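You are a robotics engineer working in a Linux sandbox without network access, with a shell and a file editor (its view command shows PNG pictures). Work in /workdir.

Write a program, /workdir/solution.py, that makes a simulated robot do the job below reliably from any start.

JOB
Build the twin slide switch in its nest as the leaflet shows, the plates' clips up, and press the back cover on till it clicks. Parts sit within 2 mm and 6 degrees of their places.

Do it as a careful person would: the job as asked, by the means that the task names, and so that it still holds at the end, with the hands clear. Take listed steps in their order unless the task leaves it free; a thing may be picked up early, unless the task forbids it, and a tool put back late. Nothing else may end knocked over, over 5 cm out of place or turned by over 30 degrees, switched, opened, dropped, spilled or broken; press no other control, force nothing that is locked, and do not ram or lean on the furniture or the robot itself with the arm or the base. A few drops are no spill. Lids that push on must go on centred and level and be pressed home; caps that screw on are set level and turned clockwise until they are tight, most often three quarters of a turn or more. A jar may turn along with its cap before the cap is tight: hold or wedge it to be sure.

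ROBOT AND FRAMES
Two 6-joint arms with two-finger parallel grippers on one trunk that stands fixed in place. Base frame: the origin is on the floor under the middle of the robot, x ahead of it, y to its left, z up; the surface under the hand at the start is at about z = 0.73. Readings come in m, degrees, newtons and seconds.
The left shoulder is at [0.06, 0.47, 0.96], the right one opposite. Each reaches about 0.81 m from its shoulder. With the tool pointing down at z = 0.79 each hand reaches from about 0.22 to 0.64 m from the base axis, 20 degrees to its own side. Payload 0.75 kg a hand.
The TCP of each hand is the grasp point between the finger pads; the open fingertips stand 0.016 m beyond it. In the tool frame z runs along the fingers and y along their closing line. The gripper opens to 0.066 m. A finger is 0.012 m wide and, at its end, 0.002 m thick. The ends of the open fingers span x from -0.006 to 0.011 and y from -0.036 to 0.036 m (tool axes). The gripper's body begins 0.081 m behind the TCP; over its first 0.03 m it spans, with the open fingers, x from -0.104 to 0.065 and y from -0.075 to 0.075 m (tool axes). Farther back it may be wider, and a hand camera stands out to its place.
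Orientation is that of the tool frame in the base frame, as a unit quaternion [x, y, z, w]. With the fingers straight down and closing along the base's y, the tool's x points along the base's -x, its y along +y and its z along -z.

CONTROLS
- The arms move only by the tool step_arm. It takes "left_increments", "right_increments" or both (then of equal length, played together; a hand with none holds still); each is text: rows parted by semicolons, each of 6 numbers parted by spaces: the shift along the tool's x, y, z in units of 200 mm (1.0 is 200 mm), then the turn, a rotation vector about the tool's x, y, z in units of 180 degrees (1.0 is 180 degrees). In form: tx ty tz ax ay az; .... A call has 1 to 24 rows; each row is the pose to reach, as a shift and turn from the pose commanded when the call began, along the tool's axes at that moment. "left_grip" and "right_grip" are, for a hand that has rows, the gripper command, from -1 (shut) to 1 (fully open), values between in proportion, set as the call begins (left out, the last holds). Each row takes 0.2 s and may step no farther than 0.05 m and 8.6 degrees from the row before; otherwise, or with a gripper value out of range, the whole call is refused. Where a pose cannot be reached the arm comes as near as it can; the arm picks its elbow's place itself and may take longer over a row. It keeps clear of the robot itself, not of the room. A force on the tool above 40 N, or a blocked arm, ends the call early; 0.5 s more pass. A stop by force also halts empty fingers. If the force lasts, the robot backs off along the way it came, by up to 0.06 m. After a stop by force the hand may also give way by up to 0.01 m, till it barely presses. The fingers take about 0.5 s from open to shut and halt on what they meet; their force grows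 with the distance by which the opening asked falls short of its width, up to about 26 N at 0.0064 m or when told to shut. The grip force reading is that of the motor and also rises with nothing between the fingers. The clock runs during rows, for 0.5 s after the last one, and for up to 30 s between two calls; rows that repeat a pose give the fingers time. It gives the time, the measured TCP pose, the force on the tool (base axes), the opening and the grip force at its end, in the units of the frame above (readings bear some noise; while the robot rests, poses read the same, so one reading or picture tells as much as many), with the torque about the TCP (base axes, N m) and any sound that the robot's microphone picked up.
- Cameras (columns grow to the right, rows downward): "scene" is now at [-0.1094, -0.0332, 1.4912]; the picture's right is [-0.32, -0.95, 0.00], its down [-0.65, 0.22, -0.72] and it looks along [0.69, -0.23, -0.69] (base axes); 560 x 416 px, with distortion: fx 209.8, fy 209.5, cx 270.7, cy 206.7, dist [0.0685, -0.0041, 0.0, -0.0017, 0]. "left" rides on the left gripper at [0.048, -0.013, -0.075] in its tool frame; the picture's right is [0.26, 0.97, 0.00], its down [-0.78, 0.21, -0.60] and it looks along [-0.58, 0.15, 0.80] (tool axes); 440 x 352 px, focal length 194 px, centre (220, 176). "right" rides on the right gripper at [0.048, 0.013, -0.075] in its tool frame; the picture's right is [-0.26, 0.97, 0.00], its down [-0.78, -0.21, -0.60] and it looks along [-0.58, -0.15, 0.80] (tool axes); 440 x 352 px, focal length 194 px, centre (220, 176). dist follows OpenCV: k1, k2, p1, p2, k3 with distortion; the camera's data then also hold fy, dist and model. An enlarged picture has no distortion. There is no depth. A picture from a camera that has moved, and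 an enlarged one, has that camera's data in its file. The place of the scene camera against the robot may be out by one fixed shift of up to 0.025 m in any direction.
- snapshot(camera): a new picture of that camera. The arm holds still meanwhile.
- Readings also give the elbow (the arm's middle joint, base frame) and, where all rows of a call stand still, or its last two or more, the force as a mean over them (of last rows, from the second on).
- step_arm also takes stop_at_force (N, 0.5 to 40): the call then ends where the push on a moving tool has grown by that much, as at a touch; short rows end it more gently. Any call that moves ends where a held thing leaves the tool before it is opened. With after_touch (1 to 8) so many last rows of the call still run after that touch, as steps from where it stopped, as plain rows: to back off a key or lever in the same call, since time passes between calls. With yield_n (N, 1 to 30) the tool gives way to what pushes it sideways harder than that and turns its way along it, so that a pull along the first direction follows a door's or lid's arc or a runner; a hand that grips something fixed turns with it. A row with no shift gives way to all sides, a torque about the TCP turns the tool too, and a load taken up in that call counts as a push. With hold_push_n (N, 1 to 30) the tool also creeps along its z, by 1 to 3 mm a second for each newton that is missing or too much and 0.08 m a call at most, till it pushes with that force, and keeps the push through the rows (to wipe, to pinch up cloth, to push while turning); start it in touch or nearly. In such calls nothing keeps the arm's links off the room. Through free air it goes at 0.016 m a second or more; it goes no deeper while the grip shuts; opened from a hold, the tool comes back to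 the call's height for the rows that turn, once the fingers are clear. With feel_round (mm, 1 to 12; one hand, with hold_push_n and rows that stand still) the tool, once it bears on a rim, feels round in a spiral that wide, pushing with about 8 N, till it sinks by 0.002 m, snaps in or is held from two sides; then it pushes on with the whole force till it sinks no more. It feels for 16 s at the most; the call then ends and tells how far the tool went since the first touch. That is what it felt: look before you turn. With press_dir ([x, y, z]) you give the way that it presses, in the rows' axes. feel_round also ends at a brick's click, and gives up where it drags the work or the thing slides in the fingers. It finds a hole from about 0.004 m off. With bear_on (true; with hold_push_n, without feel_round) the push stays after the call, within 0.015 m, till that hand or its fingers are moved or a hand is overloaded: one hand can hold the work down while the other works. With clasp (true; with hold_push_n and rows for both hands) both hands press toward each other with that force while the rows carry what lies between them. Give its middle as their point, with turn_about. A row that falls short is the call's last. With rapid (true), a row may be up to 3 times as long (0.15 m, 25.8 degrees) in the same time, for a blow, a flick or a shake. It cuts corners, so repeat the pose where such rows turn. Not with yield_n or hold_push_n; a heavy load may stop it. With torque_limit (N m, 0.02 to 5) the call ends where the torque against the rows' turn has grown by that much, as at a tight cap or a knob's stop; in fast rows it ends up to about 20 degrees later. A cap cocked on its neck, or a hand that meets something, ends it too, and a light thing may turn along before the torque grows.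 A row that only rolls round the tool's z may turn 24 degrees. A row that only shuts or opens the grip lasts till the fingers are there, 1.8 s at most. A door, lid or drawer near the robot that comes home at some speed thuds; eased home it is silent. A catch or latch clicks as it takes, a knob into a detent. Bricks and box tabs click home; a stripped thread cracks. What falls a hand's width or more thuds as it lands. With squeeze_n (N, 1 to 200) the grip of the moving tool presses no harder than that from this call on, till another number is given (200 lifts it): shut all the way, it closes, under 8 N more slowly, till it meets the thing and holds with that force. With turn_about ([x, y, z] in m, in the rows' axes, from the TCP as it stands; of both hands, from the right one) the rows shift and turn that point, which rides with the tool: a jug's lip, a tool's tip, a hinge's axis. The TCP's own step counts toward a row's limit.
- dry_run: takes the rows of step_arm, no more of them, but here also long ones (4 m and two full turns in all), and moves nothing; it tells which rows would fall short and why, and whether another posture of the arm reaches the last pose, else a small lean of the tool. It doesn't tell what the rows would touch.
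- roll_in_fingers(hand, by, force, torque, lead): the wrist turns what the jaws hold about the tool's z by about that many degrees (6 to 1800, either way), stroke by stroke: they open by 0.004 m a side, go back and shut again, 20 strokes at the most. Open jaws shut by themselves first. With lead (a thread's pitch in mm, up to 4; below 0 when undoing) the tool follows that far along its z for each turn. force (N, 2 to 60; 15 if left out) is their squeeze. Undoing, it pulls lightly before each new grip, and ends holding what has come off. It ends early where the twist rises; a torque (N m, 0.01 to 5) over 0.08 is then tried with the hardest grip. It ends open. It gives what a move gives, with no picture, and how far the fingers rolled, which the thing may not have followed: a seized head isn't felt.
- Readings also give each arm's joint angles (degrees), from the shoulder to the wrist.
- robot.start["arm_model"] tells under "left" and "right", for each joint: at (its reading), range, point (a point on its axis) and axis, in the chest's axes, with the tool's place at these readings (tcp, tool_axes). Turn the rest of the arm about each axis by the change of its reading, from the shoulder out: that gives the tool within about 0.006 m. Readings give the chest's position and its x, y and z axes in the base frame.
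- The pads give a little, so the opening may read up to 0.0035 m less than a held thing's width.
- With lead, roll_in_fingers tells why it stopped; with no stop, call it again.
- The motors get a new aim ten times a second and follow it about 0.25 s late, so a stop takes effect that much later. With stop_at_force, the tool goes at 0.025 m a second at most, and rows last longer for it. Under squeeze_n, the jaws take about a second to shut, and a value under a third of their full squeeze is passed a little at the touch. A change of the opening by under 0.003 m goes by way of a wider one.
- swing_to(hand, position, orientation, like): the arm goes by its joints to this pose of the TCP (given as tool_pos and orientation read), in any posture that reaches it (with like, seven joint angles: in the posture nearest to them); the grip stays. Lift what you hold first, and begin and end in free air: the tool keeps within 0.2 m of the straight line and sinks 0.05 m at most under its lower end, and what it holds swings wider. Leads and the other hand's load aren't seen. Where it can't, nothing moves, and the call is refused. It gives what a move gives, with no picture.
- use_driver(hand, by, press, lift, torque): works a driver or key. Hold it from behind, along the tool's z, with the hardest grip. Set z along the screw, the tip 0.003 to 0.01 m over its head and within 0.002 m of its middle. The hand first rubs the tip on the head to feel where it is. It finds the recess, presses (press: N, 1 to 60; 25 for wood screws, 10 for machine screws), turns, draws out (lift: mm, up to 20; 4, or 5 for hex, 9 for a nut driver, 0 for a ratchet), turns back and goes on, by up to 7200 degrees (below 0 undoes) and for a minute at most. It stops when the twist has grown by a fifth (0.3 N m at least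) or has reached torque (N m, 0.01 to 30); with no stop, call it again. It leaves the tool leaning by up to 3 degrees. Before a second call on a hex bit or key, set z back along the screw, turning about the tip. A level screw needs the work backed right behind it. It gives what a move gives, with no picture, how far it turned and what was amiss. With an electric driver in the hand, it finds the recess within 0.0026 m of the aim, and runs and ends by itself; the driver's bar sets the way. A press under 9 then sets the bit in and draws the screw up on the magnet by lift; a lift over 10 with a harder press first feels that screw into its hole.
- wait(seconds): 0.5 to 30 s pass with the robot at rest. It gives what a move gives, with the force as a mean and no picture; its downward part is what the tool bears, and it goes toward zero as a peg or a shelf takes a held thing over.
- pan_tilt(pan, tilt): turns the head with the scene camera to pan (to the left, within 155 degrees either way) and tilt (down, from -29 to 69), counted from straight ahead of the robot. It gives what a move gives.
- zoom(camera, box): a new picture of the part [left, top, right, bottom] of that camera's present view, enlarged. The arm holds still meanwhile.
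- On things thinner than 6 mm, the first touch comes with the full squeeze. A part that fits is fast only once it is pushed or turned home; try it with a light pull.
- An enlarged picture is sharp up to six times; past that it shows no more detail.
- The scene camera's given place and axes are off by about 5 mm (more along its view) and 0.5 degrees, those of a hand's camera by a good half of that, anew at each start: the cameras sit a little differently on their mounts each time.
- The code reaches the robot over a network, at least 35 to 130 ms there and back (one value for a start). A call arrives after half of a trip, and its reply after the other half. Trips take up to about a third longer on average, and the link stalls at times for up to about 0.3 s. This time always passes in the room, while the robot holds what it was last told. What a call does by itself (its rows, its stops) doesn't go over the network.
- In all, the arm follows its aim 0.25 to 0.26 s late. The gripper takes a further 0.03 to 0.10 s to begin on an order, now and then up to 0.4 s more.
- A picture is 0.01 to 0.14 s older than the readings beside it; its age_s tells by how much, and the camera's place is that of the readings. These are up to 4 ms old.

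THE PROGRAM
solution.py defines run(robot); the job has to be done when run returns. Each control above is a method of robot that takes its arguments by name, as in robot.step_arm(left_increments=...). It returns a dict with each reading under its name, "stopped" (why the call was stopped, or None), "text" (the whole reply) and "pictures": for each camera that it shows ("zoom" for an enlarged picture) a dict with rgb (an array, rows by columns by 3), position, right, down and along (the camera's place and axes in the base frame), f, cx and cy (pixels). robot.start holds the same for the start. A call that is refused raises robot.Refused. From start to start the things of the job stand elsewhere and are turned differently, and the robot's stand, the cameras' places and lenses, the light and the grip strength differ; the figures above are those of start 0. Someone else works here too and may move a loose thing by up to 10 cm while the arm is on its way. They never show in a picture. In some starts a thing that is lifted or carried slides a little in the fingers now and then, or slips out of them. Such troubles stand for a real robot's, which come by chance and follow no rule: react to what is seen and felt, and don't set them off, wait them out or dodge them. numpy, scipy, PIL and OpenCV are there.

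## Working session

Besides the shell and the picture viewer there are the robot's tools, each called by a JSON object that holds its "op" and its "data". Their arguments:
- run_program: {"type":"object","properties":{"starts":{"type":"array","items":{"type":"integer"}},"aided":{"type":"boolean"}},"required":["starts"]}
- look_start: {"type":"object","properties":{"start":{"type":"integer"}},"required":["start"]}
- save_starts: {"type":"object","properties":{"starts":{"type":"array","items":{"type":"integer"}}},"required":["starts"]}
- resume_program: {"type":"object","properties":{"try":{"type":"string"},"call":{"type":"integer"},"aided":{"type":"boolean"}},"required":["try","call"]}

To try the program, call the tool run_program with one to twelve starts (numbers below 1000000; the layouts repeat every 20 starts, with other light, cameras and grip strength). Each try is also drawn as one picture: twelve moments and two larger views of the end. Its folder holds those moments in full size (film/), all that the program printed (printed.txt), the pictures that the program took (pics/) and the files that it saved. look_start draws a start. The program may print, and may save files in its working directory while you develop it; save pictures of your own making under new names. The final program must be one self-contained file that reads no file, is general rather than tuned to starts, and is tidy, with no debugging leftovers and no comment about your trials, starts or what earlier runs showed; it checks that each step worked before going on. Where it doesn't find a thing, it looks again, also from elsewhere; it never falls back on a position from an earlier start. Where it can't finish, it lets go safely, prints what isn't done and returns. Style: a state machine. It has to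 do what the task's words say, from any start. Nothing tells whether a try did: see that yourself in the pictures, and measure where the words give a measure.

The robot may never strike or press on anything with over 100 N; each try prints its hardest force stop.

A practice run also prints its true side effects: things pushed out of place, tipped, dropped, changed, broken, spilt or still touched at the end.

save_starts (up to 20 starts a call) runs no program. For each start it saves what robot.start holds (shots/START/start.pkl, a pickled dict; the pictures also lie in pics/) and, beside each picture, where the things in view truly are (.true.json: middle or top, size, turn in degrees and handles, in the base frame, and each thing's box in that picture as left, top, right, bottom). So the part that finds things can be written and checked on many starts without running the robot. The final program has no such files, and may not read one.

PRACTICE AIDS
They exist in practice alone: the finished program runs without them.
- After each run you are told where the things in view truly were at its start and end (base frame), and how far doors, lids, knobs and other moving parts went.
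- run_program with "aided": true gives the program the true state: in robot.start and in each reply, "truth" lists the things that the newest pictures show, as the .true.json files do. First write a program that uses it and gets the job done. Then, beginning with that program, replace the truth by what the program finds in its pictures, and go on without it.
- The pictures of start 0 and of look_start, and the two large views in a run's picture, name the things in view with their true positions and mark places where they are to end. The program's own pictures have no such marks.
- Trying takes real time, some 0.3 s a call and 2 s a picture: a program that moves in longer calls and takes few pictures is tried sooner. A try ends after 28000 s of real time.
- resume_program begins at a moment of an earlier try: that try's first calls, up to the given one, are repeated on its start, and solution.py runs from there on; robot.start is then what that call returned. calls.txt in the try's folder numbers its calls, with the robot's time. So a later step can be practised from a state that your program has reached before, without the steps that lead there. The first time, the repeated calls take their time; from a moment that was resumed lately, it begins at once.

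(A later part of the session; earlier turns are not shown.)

```bash
cd /workdir && cat src/p2* src/p3*
```

```text
# ---------------------------------------------------------------- shapes of the things

class Shape:
    """A union of boxes (x0, x1, y0, y1, z0, z1, edge radius; mm) with points along its edges.
    Its face is the part of it that shows; polished sides only mirror the mat."""

    def __init__(self, boxes, spacing=1.5, face=None):
        boxes, self.face = np.array(boxes, float) * MM, face or self
        self.low, self.high = boxes[:, 0:6:2], boxes[:, 1:6:2]
        self.centre = (self.low.min(0) + self.high.max(0)) / 2
        self.radius = norm(self.high.max(0) - self.centre)
        self.corners = np.array([list(product(*zip(a, b))) for a, b in zip(self.low, self.high)])
        rows = []
        for low, high, radius in zip(self.low, self.high, boxes[:, 6]):
            for k, i, j in product(range(3), (-1, 1), (-1, 1)):
                along, u, v = np.roll(np.eye(3), -k, 0) * [[1], [i], [j]]
                count = int((high - low)[k] / (spacing * MM))
                for t in (np.arange(count) + 0.5) / max(count, 1) if count > 1 else ():
                    point = (low + high) / 2 + (high - low) / 2 * (u + v + along * (2 * t - 1))
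                    rows.append(np.r_[point, along, u, v, radius])
        rows = np.array(rows)
        point, u, v = rows[:, 0:3], rows[:, 6:9], rows[:, 9:12]
        across, beside_u, beside_v = (self.distance(point + 0.06 * MM * d) < 0 for d in (u + v, u - v, v - u))
        convex = ~(across | beside_u | beside_v)
        keep = convex | (across.astype(int) + beside_u + beside_v == 2)
        outward = np.where((across & beside_u)[:, None], -u, u) + np.where((across & beside_v)[:, None], -v, v)
        self.point, self.along, self.u, self.v = point[keep], rows[keep, 3:6], u[keep], v[keep]
        self.outward, self.convex, self.rounding = outward[keep], convex[keep], (rows[:, 12] * convex)[keep]

    def distance(self, points):
        """How far points lie outside the shape; negative inside."""
        gap = np.maximum(self.low - points[:, None], points[:, None] - self.high)
        return (norm(np.maximum(gap, 0)) + np.minimum(gap.max(2), 0)).min(1)

    def hides(self, points, eye, grow=0.0):
        """Which of the points the shape hides from an eye."""
        ray = (eye - points + 1e-12)[:, None]
        a, b = (self.low - grow - points[:, None]) / ray, (self.high + grow - points[:, None]) / ray
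        enter, leave = np.minimum(a, b).max(2), np.maximum(a, b).min(2)
        return ((leave > np.maximum(enter, 0)) & (enter < 1)).any(1)

    def edges(self, eye, every=1):
        """Points of the edges that an eye sees, their directions (the outside lies to the same hand of all)
        and how well they tend to show."""
        k = np.arange(0, len(self.point), every)
        k = k[~self.hides(self.point[k] + 0.05 * MM * self.outward[k], eye)]
        u, v, rounding = self.u[k], self.v[k], self.rounding[k]
        a, b = (np.sum((eye - self.point[k]) * side, 1) for side in (u, v))
        outline = (a * b < 0) & self.convex[k]
        normal = np.where(outline[:, None], u * np.abs(b)[:, None] + v * np.abs(a)[:, None], u + v)
        points = self.point[k] + rounding[:, None] * (normal / norm(normal)[:, None] - u - v)
        along = self.along[k] * np.sign(np.sum(np.cross(self.along[k], eye - points) * self.outward[k], 1) + 1e-12)[:, None]
        return points, along, np.where(outline, 1.0, np.where(rounding > 0, 0.15, 0.5))


class Fingers(Shape):
    """The two wedge fingers in the tool frame, at a given opening."""
    TIP = np.array([3.1, 0, 16]) * MM
    HALF_WIDTH = 4.9 * MM

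    def __init__(self, gap, length=40 * MM):
        def section(side, back):
            x0, x1 = -1.8 * MM - 0.367 * back, 8 * MM + 0.198 * back
            y0, y1 = side * (gap / 2 + 0.10 * back), side * (gap / 2 + 1.5 * MM + 0.45 * back)
            return np.array([(x, y, self.TIP[2] - back) for x, y in ((x0, y0), (x1, y0), (x1, y1), (x0, y1))])

        self.centre, self.face, self.planes, rows = self.TIP, self, [], []
        self.corners = np.array([np.r_[section(side, 0), section(side, 70 * MM)] for side in (-1, 1)])
        for side in (-1, 1):
            tip, root = section(side, 0), section(side, length)
            normals = side * np.cross(root - tip, np.roll(tip, -1, 0) - tip)
            normals = np.r_[normals / norm(normals)[:, None], [Z]]
            self.planes.append((normals, np.sum(normals * tip[[0, 1, 2, 3, 0]], 1)))
            for k in range(4):
                for end, other, count in ((root[k], normals[k - 1], 24), (tip[(k + 1) % 4], Z, 2 if k % 2 else 8)):
                    way = end - tip[k]
                    rows += [np.r_[tip[k] + way * (n + 0.5) / count, way / norm(way), normals[k], other]
                             for n in range(count)]
        self.point, self.along, self.u, self.v = np.split(np.array(rows), 4, axis=1)
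        self.outward, self.rounding = self.u + self.v, np.full(len(rows), 1e-6)
        self.convex = self.rounding > 0

    def hides(self, points, eye, grow=0.0):
        hidden = np.zeros(len(points), bool)
        for normals, offsets in self.planes:
            slope = (eye - points) @ normals.T + 1e-12
            t = (offsets + grow - points @ normals.T) / slope
            hidden |= np.where(slope > 0, t, 1).min(1) > np.where(slope < 0, t, 0).max(1)
        return hidden


class Marked(Shape):
    """A shape on whose top some rectangles (x0, x1, half width, z; mm) show."""

    def __init__(self, boxes, rectangles):
        super().__init__(boxes, 1.0)
        rows = []
        for x0, x1, y, z in rectangles:
            corners = np.array([(x0, -y, z), (x1, -y, z), (x1, y, z), (x0, y, z)])
            for corner, side in zip(corners, np.roll(corners, -1, 0) - corners):
                rows += [np.r_[(corner + side * t / norm(side)) * MM, side / norm(side)] for t in np.arange(1, norm(side) - 0.5)]
        self.marks = np.array(rows)

    def edges(self, eye, every=1):
        points, along, weight = super().edges(eye, every)
        marks = self.marks[::every] if eye[2] > 0.3 * norm(eye) else self.marks[:0]
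        return np.r_[points, marks[:, :3]], np.r_[along, marks[:, 3:]], np.r_[weight, np.full(len(marks), 0.7)]


def slab(x, y, z0, z1, radius=0.0, at=(0, 0)):
    return [(at[0] - x, at[0] + x, at[1] - y, at[1] + y, z0, z1, radius)]


def holed(x, y, z0, z1, hole_x, hole_y, hole_at):
    """A slab with rectangular holes in a row along y."""
    limits = [-y] + [c + side * hole_y for c in hole_at for side in (-1, 1)] + [y]
    return ([(-x, -hole_x, -y, y, z0, z1, 0), (hole_x, x, -y, y, z0, z1, 0)]
            + [(-hole_x, hole_x, a, b, z0, z1, 0) for a, b in zip(limits[::2], limits[1::2])])


def frame_boxes():
    boxes = holed(29.3, 31.7, 0, 3.65, 9, 5.35, (-18.05, 18.05))
    for side in (-1, 1):
        boxes += slab(1.4, 29.3, 3.65, 20.6, 0.8, (25.6 * side, 0))
        for y in (-28.1, -7.95, 7.95, 28.1):
            boxes += slab(5.95, 1.2, 3.65, 20.6, 0.8, (18.25 * side, y))
    return boxes


NEST_TOP = Shape(holed(50.05, 42.2, 18.7, 18.8, 30.3, 32.45, (0,)), 2.0)
NEST = Shape(slab(50.05, 42.2, 0, 3.3) + holed(50.05, 42.2, 3.3, 15.8, 15.3, 26.15, (0,))
             + holed(50.05, 42.2, 15.8, 18.8, 30.3, 32.45, (0,)), 2.0, NEST_TOP)
RACK = Shape(slab(32, 54.3, 0, 6) + slab(16.9, 4.3, 6, 14, 0, (0, -24)) + slab(16.9, 4.3, 6, 14, 0, (0, 24)), 2.0)
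HOLDER = Shape(holed(32.4, 55.8, 0, 16.85, 6, 6, (-24, 24)), 2.0)
FRAME = Shape(frame_boxes(), 2.0)
SLIDER = Shape(slab(4.9, 4.7, 0, 14, 0.6) + slab(21, 8.4, 14, 21.3, 0.5)
               + slab(1, 8.4, 21.3, 24.3, 0.8, (-20, 0)) + slab(1, 8.4, 21.3, 24.3, 0.8, (20, 0)))
PLATE = Marked(slab(18.6, 8.45, 0, 4.8, 0.8), [(-1.7, 17.4, 7, 4.8), (-1.05, 13.6, 4.7, 3.8)])
TERMINAL = Shape(slab(23.4, 8.4, 0, 8.4, 0.2) + sum((slab(2.35, 0.65, 8.4, 18, 0.2, (x, 0)) for x in (-12, 0, 12)), []))
COVER = Shape(holed(29.3, 31.7, 22.5, 25, 16.6, 2.8, (-18.1, 18.1)) + holed(29.3, 31.7, 0, 22.5, 27.3, 29.6, (0,)), 2.0)


# ---------------------------------------------------------------- seeing

# A pose, how well the picture bears it out, the share of its edges in view, and the pose's covariance.
Sighting = namedtuple('Sighting', 'pose quality seen doubt', defaults=(0.0, 0.0, np.eye(6)))
QUALITY = attrgetter('quality')


class Picture:
    """An undistorted picture and the pose of its camera."""

    def __init__(self, data):
        self.rgb = np.asarray(data['rgb'])[..., :3].astype(np.float32)
        self.size = np.array(self.rgb.shape[1::-1])
        self.focal, self.middle = data['f'], np.array([data['cx'], data['cy']]) - 0.5
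        self.pose = shift(data['position'])
        axes = np.array([data['right'], data['down'], data['along']]).T
        self.pose[:3, :3] = Rotation.from_matrix(axes).as_matrix()
        self.smooth = cv2.GaussianBlur(self.rgb, (0, 0), 0.8)
        self.maps = None

    @property
    def eye(self):
        return self.pose[:3, 3]

    def pixels(self, points):
        local = apply(inverse(self.pose), points)
        return self.middle + self.focal * local[..., :2] / np.maximum(local[..., 2:], 0.005)

    def scale(self, point):
        """The size of a pixel at a point."""
        return (point - self.eye) @ self.pose[:3, 2] / self.focal

    def rays(self, pixels):
        flat = (pixels - self.middle) / self.focal
        return np.concatenate([flat, np.ones_like(flat[..., :1])], -1) @ self.pose[:3, :3].T

    def ground(self, pixels, height):
        rays = self.rays(pixels)
        return self.eye + rays * (height - self.eye[2]) / rays[..., 2:]

    def slide(self, pose, point, rise):
        """The pose, moved along the line of sight to a point till it has risen by that much."""
        return shift((self.eye - point) * rise / (self.eye - point)[2]) @ pose

    def shows(self, pixels, border=3):
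        return np.all((pixels > border) & (pixels < self.size - 1 - border), -1)

    def silhouette(self, things, grow=0):
        """A mask of the (shape, pose) pairs, grown by some pixels."""
        mask = np.zeros(self.rgb.shape[:2], np.uint8)
        for shape, pose in things:
            for corners in self.pixels(apply(pose, shape.corners)):
                hull = cv2.convexHull(np.round(corners * 8).astype(np.int32))
                cv2.fillConvexPoly(mask, hull, 1, shift=3)
        return cv2.dilate(mask, np.ones((2 * int(grow) + 1,) * 2, np.uint8)) > 0

    def colour(self, name):
        """How much each pixel has the named colour, judged against the green mat around it."""
        if self.maps is None:
            logs = np.log(self.smooth + 8)
            tone = np.dstack([logs.mean(2), logs[..., 0] - logs[..., 1], logs[..., 2] - logs[..., 1]])
            greenish = (np.abs(tone[..., 1] + tone[..., 2] + 0.34) < 0.12) & (tone[..., 1] < 0.05) & (tone[..., 2] < -0.03)
            usual = np.median(tone[greenish], 0) if greenish.mean() > 0.02 else np.array([4.8, -0.17, -0.16])
            weight = (norm((tone - usual) * [0.12, 1, 1]) < 0.08).astype(np.float32)[..., None]
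            sums = cv2.resize(np.dstack([tone * weight, weight]), None, fx=1 / 8, fy=1 / 8, interpolation=cv2.INTER_AREA)
            sums = cv2.resize(cv2.GaussianBlur(sums, (0, 0), 5), tuple(self.size))
            light, a, b = np.moveaxis(tone - (sums[..., :3] + 0.02 * usual) / (sums[..., 3:] + 0.02), 2, 0)
            strength, hue = np.hypot(a - 0.16, b - 0.14), np.arctan2(b - 0.14, a - 0.16) / DEG
            greyness = 0.78 * a + 0.62 * b
            dull = ramp(-strength, -0.22, 0.1)
            warm = ramp(strength, 0.2, 0.12) * ramp(hue, -85, 20) * ramp(-hue, -30, 20)
            maps = {'green': ramp(-greyness, 0.13, 0.1),
                    'red': warm * ramp(hue, -19, 10),
                    'brown': warm * ramp(-hue, 17, 10),
                    'dark': np.maximum(dull * ramp(greyness, 0.09, 0.08) * ramp(-light, 0, 0.4), ramp(-light, 1.1, 0.4)),
                    'pale': dull * ramp(greyness, 0.075, 0.07) * ramp(light, -0.6, 0.4),
                    'mat': ramp(-np.hypot(a, b), -0.11, 0.08) * ramp(light, -1.1, 0.3)}
            self.maps = {key: value.astype(np.float32) for key, value in maps.items()}
        return self.maps[name]


def zoom(robot, camera, pose, points):
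    """An enlarged picture of the points, by a camera that has about this pose."""
    view = robot.start['pictures'][camera]
    size = np.array(np.shape(view['rgb'])[1::-1])
    local = apply(inverse(pose), np.reshape(points, (-1, 3)))
    flat = local[:, :2] / np.maximum(local[:, 2:], 0.02)
    pixels = np.clip(view['f'] * flat + (view['cx'], view['cy']), 0, size)
    half = np.clip(np.max(np.ptp(pixels, axis=0) / size), 1 / 6, 1) * size / 2
    middle = np.clip((pixels.min(0) + pixels.max(0)) / 2, half, size - half)
    box = np.round(np.r_[middle - half, middle + half]).astype(int).tolist()
    return Picture(robot.zoom(camera=camera, box=box)['pictures']['zoom'])


def cube(centre, half):
    return centre + half * np.array(list(product((-1, 1), repeat=3)))


def sample(image, pixels):
    pixels = pixels.astype(np.float32)
    return cv2.remap(image, pixels[..., 0], pixels[..., 1], cv2.INTER_LINEAR, borderMode=cv2.BORDER_REPLICATE)


def edges_in_view(picture, shape, pose, others):
    """The shape's edge points that the picture shows, and their share of those that it could show."""
    points, along, weight = shape.face.edges(apply(inverse(pose), picture.eye))
    world = apply(pose, points)
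    keep = picture.shows(picture.pixels(world))
    for other, other_pose in others:
        back = inverse(other_pose)
        grow = 0.6 * MM if isinstance(other, Fingers) else 0.3 * MM
        keep &= ~other.hides(apply(back, world), apply(back, picture.eye), grow)
    return points[keep], along[keep], weight[keep], weight[keep].sum() / max(weight.sum(), 1e-9)


def edge_normals(picture, pose, points, along):
    pixels = picture.pixels(apply(pose, points))
    tangent = picture.pixels(apply(pose, points + 0.1 * MM * along)) - pixels
    return pixels, tangent[:, ::-1] * [-1, 1] / (norm(tangent)[:, None] + 1e-12)


def nearest_edges(picture, pixels, normals, reach, colour, outline):
    """For each pixel, the distance along its normal to a picture edge and that edge's contrast.
    The normals point outward, and on the outline an edge where the thing's colour ends is preferred."""
    steps = np.arange(-np.ceil(reach) - 1, np.ceil(reach) + 1.5, 0.5)
    lines = pixels[:, None] + normals[:, None] * steps[:, None]
    tangent = (normals[:, ::-1] * [1, -1])[:, None]
    profile = sum(sample(picture.smooth, lines + side * tangent) for side in (-2, 0, 2)) / 3
    slope = norm(profile[:, 2:] - profile[:, :-2]) / np.sqrt(profile[:, 1:-1].mean(2) / 100 + 0.1)
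    peaks = (slope[:, 1:-1] >= slope[:, 2:]) & (slope[:, 1:-1] > slope[:, :-2])
    inner, outer = (sample(picture.colour(colour), lines[:, 2:-2] + side * normals[:, None]) for side in (-2, 2))
    liking = np.exp(1.5 * outline[:, None] * (inner - outer) - (steps[2:-2] / reach) ** 2)
    best = np.argmax(np.sqrt(slope[:, 1:-1]) * peaks * liking, 1)
    row = np.arange(len(pixels))
    a, b, c = (slope[row, best + k] for k in range(3))
    return steps[best + 2] + np.clip(0.25 * (a - c) / np.minimum(a - 2 * b + c, -1e-6), -1, 1), b * peaks[row, best]


def fit(picture, shape, colour, pose, spread, others=(), reach=2.5, prior=None, axes=np.eye(3)):
    """Draws a pose onto the picture's edges within reach (mm). The spread says how far the pose
    may lie from the prior: along the axes in mm, then about them in degrees."""
    prior = pose if prior is None else prior
    stiffness = 1 / (np.array(spread) * UNITS) ** 2
    scale = picture.scale(apply(pose, shape.centre))
    wide, tight = max(reach * MM / scale, 2.5), max(0.5 * MM / scale, 1.5)
    for span in np.maximum(np.geomspace(wide, 0.7 * tight, 8), tight):
        points, along, weight, seen = edges_in_view(picture, shape, pose, others)
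        if len(points) < 12:
            return Sighting(pose)
        pixels, normals = edge_normals(picture, pose, points, along)
        miss, contrast = nearest_edges(picture, pixels, normals, span, colour, weight == 1)
        centre, world = apply(pose, shape.centre), apply(pose, points)
        push = np.c_[normals * picture.focal, -np.sum(normals * (pixels - picture.middle), 1)]
        push = push @ picture.pose[:3, :3].T / (picture.scale(world) * picture.focal)[:, None]
        rates = np.c_[push @ axes, np.cross(world - centre, push) @ axes]
        astray = np.r_[(centre - apply(prior, shape.centre)) @ axes, rotvec(pose @ inverse(prior)) @ axes]
        trust = 0.25 * weight * np.minimum(contrast / 12, 1) / (1 + (0.35 * MM / scale) ** 2)
        step = np.zeros(6)
        for width in (0.7, 0.4, 0.3):
            w = trust / (1 + ((miss - rates @ step) / (width * span)) ** 2) ** 2
            evidence = rates.T @ (rates * w[:, None])
            step = np.linalg.solve(evidence + np.diag(stiffness), rates.T @ (w * miss) - stiffness * astray)
        pose = shift(axes @ step[:3]) @ turn(axes @ step[3:], centre) @ pose
    found = ramp(contrast, 4, 4) * np.exp(-((miss - rates @ step) / (0.7 * tight)) ** 2)
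    return Sighting(pose, np.sum(weight * found) / weight.sum(), seen, inverse(evidence + np.eye(6)))


def near_and_far(picture, shape, colour, poses, spread, others, axes=np.eye(3), wide=(4, 4, 4, 10, 10, 10)):
    """Fits a thing close to one of the poses that it should have, and within the wide spread of the first."""
    pose, centre = poses[0], apply(poses[0], shape.centre)
    near = max((fit(picture, shape, colour, start, spread, others, 2.0, axes=axes) for start in poses), key=QUALITY)
    starts = [near.pose, shift(wide[2] * MM * axes[:, 2]) @ pose]
    starts += [turn(side * wide[3 + k] * DEG * axes[:, k], centre) @ pose for k in (0, 1) for side in (-1.2, 1.2)]
    return near, max((fit(picture, shape, colour, start, wide, others, 3.5, pose, axes) for start in starts), key=QUALITY)


def outdoes(picture, shape, far, near, others, least):
    """Whether one sighting matches clearly better than another, with its edges at the least distance (mm) from those."""
    points, along, weight, _ = edges_in_view(picture, shape, near.pose, others)
    pixels, normals = edge_normals(picture, near.pose, points, along)
    apart = np.sum((picture.pixels(apply(far.pose, points)) - pixels) * normals, 1) * picture.scale(near.pose[:3, 3])
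    apart = np.sqrt(np.sum(weight * apart ** 2) / max(weight.sum(), 1))
    dbg('    near %.2f far %.2f apart %.2f' % (near.quality, far.quality, apart / MM), np.r_[apply(far.pose, shape.centre) - apply(near.pose, shape.centre), rotvec(far.pose @ inverse(near.pose))] / UNITS)  #DBG
    return far.quality > near.quality + 0.12 and apart > least * MM


def measure(picture, shape, colour, poses, spread, others, least=0.65):
    """Finds a thing in one of the poses that it should have, unless the picture clearly shows it in another."""
    near, far = near_and_far(picture, shape, colour, poses, spread, others)
    return far if outdoes(picture, shape, far, near, others, least) else near


def measure_held(picture, shape, colour, pose, slack, others, axes):
    """Finds a thing between the pads of a tool with these axes. The better a free fit matches, the more of its shift
    is believed; its turn only if that shows clearly. Blur makes small things seem a little nearer than they are."""
    near, far = near_and_far(picture, shape, colour, [pose], slack * np.array([1.5, 0.5, 1, 1.5, 2, 1.2]), others, axes,
                             (4, 0.7, 4, 2, 10, 2))
    sight = apply(far.pose, shape.centre) - picture.eye
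    slide = picture.eye + sight - apply(near.pose, shape.centre)
    back = sight / norm(sight) * 0.8 * MM * (shape.radius < 30 * MM)
    if outdoes(picture, shape, far, near._replace(pose=shift(slide) @ near.pose), others, 0.6):
        return far._replace(pose=shift(back) @ far.pose)
    return near._replace(pose=shift(ramp(far.quality - near.quality, 0.1, 0.3) * (slide + back)) @ near.pose)


def colour_match(picture, shape, pose, colour, others):
    """How much more of the colour lies inside the shape's outline than just outside it, on its worst sides."""
    centre = apply(pose, shape.centre)
    band = max(2.5 * MM / picture.scale(centre), 2)
    inside, outside = picture.silhouette([(shape.face, pose)]), ~picture.silhouette([(shape, pose)])
    depth, distance = (cv2.distanceTransform(mask.astype(np.uint8), cv2.DIST_L2, 3) for mask in (inside, outside))
    v, u = np.nonzero((depth + distance > 1) & (depth + distance <= 1 + band))
    keep = np.ones(len(u), bool)
    for other, other_pose in others if len(u) else ():
        if norm(apply(other_pose, other.centre) - centre) < 0.15:
            back = inverse(other_pose)
            near = picture.eye + picture.rays(np.c_[u, v]) * picture.scale(centre) * picture.focal
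            keep &= ~other.hides(apply(back, near), apply(back, picture.eye), 0.6 * MM)
    u, v = u[keep], v[keep]
    column, row = picture.pixels(centre)
    sector = (np.arctan2(v - row, u - column) // (np.pi / 4)) % 8
    amount, within = picture.colour(colour)[v, u], inside[v, u]
    contrasts = np.sort([amount[(sector == k) & within].mean() - amount[(sector == k) & ~within].mean()
                         for k in range(8) if min(np.sum((sector == k) & within), np.sum((sector == k) & ~within)) > 5])
    return (contrasts.mean() + contrasts[:2].mean()) / 2 if len(contrasts) > 2 else 0.0


def isolation(picture, shape, pose, others):
    """The share of bare mat and known things around the shape; it is small for a piece of something larger."""
    band = max(2 * MM / picture.scale(apply(pose, shape.centre)), 2)
    ring = picture.silhouette([(shape, pose)], 2.5 * band) & ~picture.silhouette([(shape, pose)], band)
    return np.r_[np.maximum(picture.colour('mat'), picture.silhouette(others, band))[ring], 1].mean()


def lone_lip(picture, plate, colour):
    """A slider's lips show at both ends of a plate that lies between them: then 0. Else the end (-1, 1) where one does."""
    spots = np.dstack([*np.mgrid[-23:23.1:0.25, -6:7], np.full((185, 13), 2.3)]) * MM
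    red, green, _ = np.log(sample(picture.smooth, picture.pixels(apply(plate, spots))).mean(1) + 8).T
    tint = red - green if colour == 'red' else green - red
    ends = np.array([tint[:24].max(), tint[-24:].max()]) - np.median(tint)
    dbg('    lips', ends)  #DBG
    return np.sign(ends[1] - ends[0]) if ends.min() < 0.25 * ends.max() else 0


def match_templates(picture, shape, colour, poses, radius, others):
    """Slides each pose across the picture by up to the radius; gives (score, pose) for its best place."""
    centre = apply(poses[0], shape.centre)
    cell = max(0.9 * MM, picture.scale(centre))
    shrink, span = picture.scale(centre) / cell, int(radius / cell) + 1
    half = span + int(1.6 * shape.radius / cell) + 12
    origin = picture.pixels(centre) * shrink - half
    grid = (np.dstack(np.mgrid[:2 * half + 1, :2 * half + 1][::-1]) + origin) / shrink
    blocked = picture.silhouette([(other, pose) for other, pose in others
                                  if isinstance(other, Fingers) or apply(pose, other.centre)[2] > centre[2] + 25 * MM], 2 / shrink)
    free = picture.shows(grid, 1) & (sample(blocked.astype(np.float32), grid) < 0.5)
    patch = sample(cv2.GaussianBlur(picture.rgb, (0, 0), 0.7 / shrink), grid)
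    dx, dy = (cv2.Sobel(np.sqrt(patch + 10), cv2.CV_32F, *order) / 8 for order in ((1, 0), (0, 1)))
    size = np.sqrt(np.sum(dx * dx + dy * dy, 2)) + 1e-6
    maps = []
    for heading in np.arange(12) * np.pi / 12:
        agree = (norm(dx * np.cos(heading) + dy * np.sin(heading)) / size) ** 8 * np.minimum(size / 0.4, 1)
        agree = cv2.dilate(np.where(free, agree, 0.3).astype(np.float32), np.ones((3, 3), np.uint8))
        maps.append(cv2.GaussianBlur(agree, (0, 0), 0.9))
    maps.append(np.where(free, sample(picture.colour(colour), grid), 0.35).astype(np.float32))
    windows = np.lib.stride_tricks.sliding_window_view(np.array(maps), (2 * span + 1,) * 2, (1, 2))
    probes = np.mgrid[-1:1:19j, -1:1:19j].reshape(2, -1).T * (shape.radius + 3 * MM) / picture.scale(centre)
    results = []
    for pose in poses:
        middle, back = apply(pose, shape.centre), inverse(pose)
        eye = apply(back, picture.eye)
        points, along, weight = shape.face.edges(eye, 1 + len(shape.face.point) // 170)
        pixels, normals = edge_normals(picture, pose, points, along)
        layer = np.round(np.arctan2(normals[:, 1], normals[:, 0]) / np.pi * 12).astype(int) % 12
        spots = picture.pixels(middle) + probes
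        far = apply(back, picture.eye + 3 * picture.rays(spots))
        inside = shape.hides(far, eye)
        ring = shape.hides(far, eye, 3.5 * MM) & ~inside
        pixels = np.r_[pixels, spots[inside], spots[ring]]
        layer = np.r_[layer, np.full(inside.sum() + ring.sum(), 12)]
        weight = np.r_[weight / weight.sum(), inside[inside] * 0.6 / inside.sum(), ring[ring] * -0.6 / ring.sum()]
        u, v = np.clip(np.round(pixels * shrink - origin).astype(int) - span, 0, 2 * (half - span)).T
        score = np.tensordot(weight.astype(np.float32), windows[layer, v, u], 1)
        best = np.array(np.unravel_index(score.argmax(), score.shape))[::-1] - span
        moved = picture.ground(picture.pixels(middle) + best / shrink, middle[2])
        results.append((score.max(), shift(moved - middle) @ pose))
    return results


def search(picture, shape, colour, poses, radius, spread, others=(), tries=5):
    """The best sighting of a shape that lies within the radius of one of the poses."""
    results = sorted(match_templates(picture, shape, colour, poses, radius, others), key=lambda r: -r[0])
    best, tried = Sighting(poses[0]), []
    for score, pose in results:
        if len(tried) == tries or score < 0.7 * results[0][0]:
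            break
        if any(angle(pose, old) < 12 * DEG and norm(pose[:3, 3] - old[:3, 3]) < 5 * MM for old in tried):
            continue
        tried.append(pose)
        found = fit(picture, shape, colour, pose, spread, others, 3.5)
        quality = 0.6 * found.quality + 0.4 * colour_match(picture, shape, found.pose, colour, others)
        best = max(best, found._replace(quality=quality * min(1, 0.3 + found.seen)), key=QUALITY)
    return best._replace(quality=best.quality * min(1, isolation(picture, shape, best.pose, others) / 0.85))


def seek(picture, shape, colour, pose, radius, spread, others):
    """Finds a large thing that lies near the camera, and whose looks therefore change with its place.
    The search begins at poses all over the spread and, unless that settles it, again where it has led."""
    def around(start, sideways):
        steps = list(product((-1, 0, 1), repeat=4)) * np.array([sideways, sideways, spread[2] * MM, spread[5] * DEG])
        poses = [shift(step[:3]) @ start @ turn(step[3] * Z) for step in sorted(np.unique(steps, axis=0), key=norm)]
        return search(picture, shape, colour, poses, max(radius - sideways, radius / 2), 2.5 * spread, others)

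    best = around(pose, spread[:2].max() * MM)
    if best.quality < 0.8:
        spot = picture.ground(picture.pixels(best.pose[:3, 3]), pose[2, 3])
        best = max(best, around(shift(spot - pose[:3, 3]) @ pose, 0), key=QUALITY)
        best = max(best, around(best.pose, 0), key=QUALITY)
    return best
```

```bash
cd /workdir && cat src/p4* 
```

```text
# ---------------------------------------------------------------- the arms

class Trouble(Exception):
    """A step didn't work."""


class Arm:
    """One arm with its soft joints and its hand camera.

    The true joint angles differ from their readings, and the arm's base from its place on the map.
    A Kalman filter learns these biases from every sight of a known thing. Public poses are true poses.
    """
    LIMITS = np.array([[-168, -98, 2, -168, 15, -168], [168, 68.5, 170, 168, 120, 168]]) * DEG
    STIFFNESS = np.array([170, 170, 250, 60, 60, 30])
    MOST_LAG = np.array([0.2, 0.25, 0.5, 0.4, 0.6, 0.5]) * DEG
    REACH = 0.597
    OPEN = 66 * MM
    RUN_UP = 21 * MM

    def __init__(self, robot, side):
        self.robot, self.side = robot, side
        model = robot.start['arm_model'][side]
        shoulder, elbow, wrist = np.array(model['point'])[[1, 3, 5]]
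        self.shoulder = shoulder + robot.start['chest position']
        self.upper, self.lower, self.hand = norm(np.array([elbow - shoulder, wrist - elbow, model['tcp'] - wrist]))
        ahead = (wrist - shoulder) * [1, 1, 0]
        self.bend = np.arctan2((elbow - shoulder) @ ahead / norm(ahead), (elbow - shoulder)[2]) - model['at'][1] * DEG
        self.signs = np.array([-1, 1, 1, -1, 1, -1]) if side == 'left' else np.ones(6)
        self.bias = np.zeros(9)
        self.doubt = np.diag(np.r_[np.array([0.7, 0.6, 0.8, 2, 1.2, 2]) * DEG, np.array([15, 15, 1]) * MM] ** 2)
        self.extra_lag = np.zeros((2, 6))
        self.command = self.aim = self.travel = None
        self.heard_click = False
        self.note(robot.start)
        self.mount = inverse(self.read) @ Picture(robot.start['pictures'][side]).pose
        self.camera = self.mount

    # kinematics

    def forward(self, q):
        """The read pose of the tool at these joint angles, and its Jacobian."""
        links = (shift(self.shoulder), np.eye(4), shift(self.upper * turn(self.bend * Y)[:3, 2]),
                 shift(self.lower * Z), np.eye(4), np.eye(4))
        pose, axes, pivots = np.eye(4), [], []
        for link, axis, value in zip(links, (Z, Y, Y, Z, Y, Z), q):
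            pose = pose @ link @ turn(value * axis)
            axes.append(pose[:3, :3] @ axis)
            pivots.append(pose[:3, 3])
        pose = pose @ shift(self.hand * Z)
        return pose, np.c_[np.cross(axes, pose[:3, 3] - pivots), axes].T

    def joints(self, poses):
        """The joint angles for any number of true poses, and the wrist's distance from the shoulder."""
        axes = poses[..., :3, :3]
        wrist = poses[..., :3, 3] - self.bias[6:] - self.hand * axes[..., 2] - self.shoulder
        reach = norm(wrist)
        cosine = (np.minimum(reach, self.REACH + 5 * MM) ** 2 - self.upper ** 2 - self.lower ** 2)
        elbow = np.arccos(np.clip(cosine / (2 * self.upper * self.lower), -1, 1))
        yaw = np.arctan2(wrist[..., 1], wrist[..., 0])
        raised = np.arccos(wrist[..., 2] / reach) - np.arctan2(self.lower * np.sin(elbow),
                                                               self.upper + self.lower * np.cos(elbow))
        ahead = np.stack([np.cos(yaw), np.sin(yaw), 0 * yaw], -1)
        sin, cos = np.sin(raised + elbow)[..., None], np.cos(raised + elbow)[..., None]
        M = np.stack([ahead * cos - Z * sin, np.cross(Z, ahead), ahead * sin + Z * cos], -2) @ axes
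        q = np.stack([yaw, raised - self.bend, elbow + self.bend, np.arctan2(M[..., 1, 2], M[..., 0, 2]),
                      np.arccos(np.clip(M[..., 2, 2], -1, 1)), np.arctan2(M[..., 2, 1], -M[..., 2, 0])], -1)
        return q - self.bias[:6], reach

    def strain(self, poses):
        """How awkward poses are for this arm; infinite where it can't take them."""
        q, reach = self.joints(poses)
        within = np.all((q > self.LIMITS[0]) & (q < self.LIMITS[1]), -1) & (reach < self.REACH) & (reach > 0.27)
        eye = (poses @ self.mount[:, 3])[..., :3] - poses[..., :3, 3]
        awkward = np.stack([(reach - 0.56) / 0.03, (q[..., 1] / DEG - 62) / 6, (np.abs(q[..., 5]) / DEG - 150) / 20,
                            np.arccos(np.clip(-poses[..., 2, 2], -1, 1)) / (35 * DEG), (0.85 - eye[..., 2] / norm(eye)) / 0.3])
        return np.where(within, np.sum(np.maximum(awkward, 0) ** 2, 0), np.inf)

    def true(self, q):
        return shift(self.bias[6:]) @ self.forward(q + self.bias[:6])[0]

    @property
    def pose(self):
        return self.true(self.q)

    def sway(self, point):
        """How the biases move a point that is seen from the hand, and how they turn the view."""
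        rates = self.forward(self.q + self.bias[:6])[1]
        rates[:3] += np.cross(rates[3:].T, point - self.pose[:3, 3]).T
        return np.c_[rates, np.eye(6, 3)]

    def spread(self, point):
        """How far a thing at that point may seem shifted (mm) and turned (degrees) to the hand's camera."""
        rates = self.sway(point)
        return np.sqrt(np.diag(rates @ self.doubt @ rates.T)) / UNITS

    def learn(self, seen, known, doubt):
        """Corrects the biases by a thing that was seen in one pose and is known to have another.
        Tells whether the two agree well enough to be believed."""
        rates, miss = self.sway(seen[:3, 3]), difference(known, seen)
        weight = inverse(rates @ self.doubt @ rates.T + doubt)
        dbg('  learn', self.side, miss / UNITS, 'chi %.0f' % (miss @ weight @ miss), 'sd', np.sqrt(np.diag(doubt)) / UNITS)  #DBG
        if miss @ weight @ miss > 40:
            self.doubt *= 2
            return False
        gain = self.doubt @ rates.T @ weight
        self.bias += gain @ miss
        self.doubt += np.diag(np.r_[[0.05 * DEG] * 6, [0.2 * MM] * 3] ** 2) - gain @ rates @ self.doubt
        dbg('    bias', self.bias[:6] / DEG, self.bias[6:] / MM)  #DBG
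        return True

    # readings and pictures

    def note(self, reply):
        self.heard_click |= any(sound in str(reply.get('heard')) for sound in ('snap', 'click'))
        dbg('  HEARD', reply['heard']) if reply.get('heard') else None  #DBG
        self.gap = reply[f'{self.side}_finger_gap']
        self.read = shift(reply[f'{self.side}_tool_pos'])
        self.read[:3, :3] = Rotation.from_quat(reply[f'{self.side}_orientation']).as_matrix()
        q = np.delete(reply[f'{self.side}_joint angles'], 2) * DEG * self.signs
        pose, jacobian = self.forward(q)
        self.q = q + least_change(jacobian, difference(self.read, pose), 0.03 * MM, 0.04 * DEG, np.full(6, 0.04 * DEG))

    def look(self, points):
        self.note(self.robot.wait(seconds=0.5))
        picture = zoom(self.robot, self.side, self.pose @ self.mount, points)
        picture.pose = self.pose @ self.camera
        return picture

    def fingers(self):
        return Fingers(self.gap), self.pose

    def calibrate(self):
        """Finds out where the camera sits on its mount, from a picture of the fingers."""
        fingers = Fingers(self.gap)
        picture = self.look(apply(self.pose, fingers.point[fingers.point[:, 2] > -12 * MM] * [1.3, 1.15, 1.5]))
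        starts = [self.pose @ shift(3 * MM * step) for step in np.r_[[0 * X], np.eye(3), -np.eye(3)]]
        spread = (4, 4, 4, 0.25, 0.25, 0.25)
        found = max((fit(picture, fingers, 'dark', pose, spread, reach=4, prior=self.pose) for pose in starts), key=QUALITY)
        if found.quality > 0.4:
            self.camera = inverse(found.pose) @ picture.pose
        return found.quality > 0.4

    # moves

    def lag(self, q, way):
        """How far the command must lie beyond the joints to move them each way (-1, 1) or to hold them (0)."""
        lever = self.forward(q)[1][2]
        upper, lower = np.sin(q[1] + self.bend), np.sin(q[1] + q[2])
        sag = np.array([0, -0.68 - 1.14 * upper, 0.31 - 0.76 * lower, 1.75 * lever[3], 1.55 * lever[4], 0])
        friction = np.array([0.15, 0.75 + 0.6 * upper, 0.35, 0.15, 0.25, 0.13])
        return (sag + way * friction) * DEG + ((1 - way) * self.extra_lag[0] + (1 + way) * self.extra_lag[1]) / 2

    def swing(self, q):
        pose = self.forward(q)[0]
        reply = self.robot.swing_to(hand=self.side, position=pose[:3, 3].tolist(),
                                    orientation=Rotation.from_matrix(pose[:3, :3]).as_quat().tolist(),
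                                    like=np.insert(q * self.signs / DEG, 2, 0).tolist())
        self.command = pose
        self.check(reply)

    def check(self, reply):
        self.note(reply)
        if reply['stopped']:
            dbg('  STOPPED', reply['stopped'])  #DBG
            raise Trouble(f'the {self.side} arm was held up')

    def relax(self):
        """Commands the joints to stay where they are, so that they neither creep nor press."""
        self.swing(self.q + self.lag(self.q, 0))

    def play(self, commands, **options):
        """Sends commanded poses as rows of step_arm."""
        rows = []
        for before, after in zip([self.command] + commands, commands):
            count = 1 + int(max(norm(after[:3, 3] - before[:3, 3]) / 0.045, angle(after, before) / (8.3 * DEG)))
            rows += [blend(before, after, (k + 1) / count) for k in range(count)]
        for first in range(0, len(rows), 24):
            steps = [inverse(self.command) @ row for row in rows[first:first + 24]]
            text = '; '.join(' '.join(f'{v:.7f}' for v in np.r_[T[:3, 3] / 0.2, rotvec(T) / np.pi]) for T in steps)
            reply = self.robot.step_arm(**{f'{self.side}_increments': text}, **options)
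            self.command = self.command @ steps[-1]
            self.check(reply)

    def glide(self, path, **options):
        """Follows true poses with the joints' friction taken up, and comes to rest at the last."""
        joints = self.joints(np.array(path))[0]
        ways = np.clip(np.diff(np.r_[[self.q], joints], axis=0) / (0.03 * DEG), -1, 1)
        stops = [(self.q, ways[0]), *zip(joints, ways), *[(joints[-1], ways[-1])] * 2, (joints[-1], 0)]
        self.play([self.forward(q + self.lag(q, way))[0] for q, way in stops], **options)

    def line(self, target, step=8 * MM, **options):
        start = self.pose
        count = 1 + int(max(norm(target[:3, 3] - start[:3, 3]) / step, angle(target, start) / (4 * DEG)))
        self.glide([blend(start, target, (k + 1) / count) for k in range(count)], **options)

    def rise(self, height, **options):
        self.line(shift(height * Z) @ self.pose, **options)

    def lower_to(self, target, learn=0.0):
        """Comes straight down onto a nearby pose, as exactly as the arm can.

        A joint only keeps a steady lag behind its command while it turns, so all six are kept turning,
        the quick wrist joints as little as that allows. In free air, a share of the miss can be learnt.
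        """
        self.aim = self.joints(target)[0]
        rates = self.forward(self.aim)[1]
        travels = np.array([(yaw, 0, elbow, 0, 0, 0) for yaw in (-0.4, -0.25, 0.25, 0.4) for elbow in np.arange(-4, -1.1, 0.2)]) * DEG
        travels[:, [1, 3, 4]] = np.linalg.solve(rates[:3, [1, 3, 4]], (-self.RUN_UP * Z - travels @ rates[:3].T).T).T
        wrist = np.abs(travels[:, 3:5]) / DEG
        travel = self.travel = travels[np.argmin(norm(wrist) + 4 * np.maximum(0.7 - wrist, 0).sum(1) - 0.1 * travels[:, 2] / DEG)]
        roll = rates[5] @ travel / -rates[5, 5]
        travel[5] = np.copysign(max(abs(roll), 0.6 * DEG), roll)
        way = np.sign(travel)
        self.swing(self.aim - travel + self.lag(self.aim, -way))
        self.swing(self.aim + self.lag(self.aim, way))
        if learn:
            dbg('  swing end', difference(self.pose, target) / UNITS)  #DBG
            self.note(self.robot.wait(seconds=0.5))
            if self.pose[2, 3] < target[2, 3] + 3 * MM:
                self.extra_lag += learn * np.array([way < 0, way > 0]) * (self.aim - self.q)
                self.extra_lag = np.clip(self.extra_lag, -self.MOST_LAG, self.MOST_LAG)
        dbg('  lower_to miss', difference(self.pose, target) / UNITS, 'q', np.round(self.q / DEG), 'travel', travel / DEG)  #DBG

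    def touch_down(self, depth):
        """Carries the last descent on in small steps, till the tool has sunk by that depth or is held up."""
        floor = self.pose[2, 3] - depth
        while self.pose[2, 3] > floor:
            before = self.read[2, 3]
            self.aim = self.aim + self.travel * 3 * MM / self.RUN_UP
            self.swing(self.aim + self.lag(self.aim, np.sign(self.travel)))
            dbg('  sink miss', difference(self.read, self.forward(self.aim)[0]) / UNITS)  #DBG
            if self.read[2, 3] > max(before - 1.2 * MM, self.forward(self.aim)[0][2, 3] + 6.5 * MM):
                break

    def bearing(self, q, force):
        """The joint command with which a tool that is held up at q pushes straight down with about that force."""
        torques = self.forward(q)[1][2] * -force
        return q + self.lag(q, np.clip(2 * torques, -1, 1)) + torques / self.STIFFNESS

    def press(self, q, force):
        self.play([self.forward(self.bearing(q, force))[0]] * 3)

    def rub(self, middle, moves, force):
        """Bears down lightly while the wrist leads the tool through moves (x, y, twist) about a pose."""
        q = self.joints(middle)[0]
        turns = np.linalg.solve(self.forward(q)[1][[0, 1, 5], 3:], np.transpose(moves)).T
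        self.play([self.forward(self.bearing(q, force) + np.r_[0, 0, 0, wrist])[0] for wrist in turns])
        self.aim = self.q

    def circle(self, middle, radius):
        """Rubs once round a pose, so that a part on a rim slips in."""
        phase = np.arange(11) * np.pi / 4 + radius / MM * 4
        self.rub(middle, np.c_[radius * np.cos(phase), radius * np.sin(phase), 0.8 * DEG * np.sin(1.7 * phase)], 1.5)

    def sweep(self, middle, way, lead, width, force):
        """Rubs to and fro along a line in ever shorter strokes. In spite of friction, they end at the lead."""
        rows = np.arange(1, 23 if width < 5 * MM else 47)
        strokes = np.minimum(1.2 * (1 - rows / rows[-1]), 1) * width * np.sin(rows * np.pi / 4)
        self.rub(middle, np.outer(lead + np.r_[strokes, 0, 0], way * (1, 1, 0)), force)

    def jaws(self, gap):
        """Opens or shuts the fingers where the tool stands."""
        self.play([self.command], **self.grip(gap))

    def grip(self, gap):
        return {f'{self.side}_grip': float(np.clip(2 * gap / self.OPEN - 1, -1, 1))}


def least_change(jacobian, miss, shift_slack, turn_slack, freedom):
    """The joint change that makes up a miss of the tool, by weighted least squares."""
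    rates = jacobian * freedom
    return freedom * (rates.T @ np.linalg.solve(rates @ rates.T + np.diag(np.repeat([shift_slack, turn_slack], 3) ** 2), miss))
```

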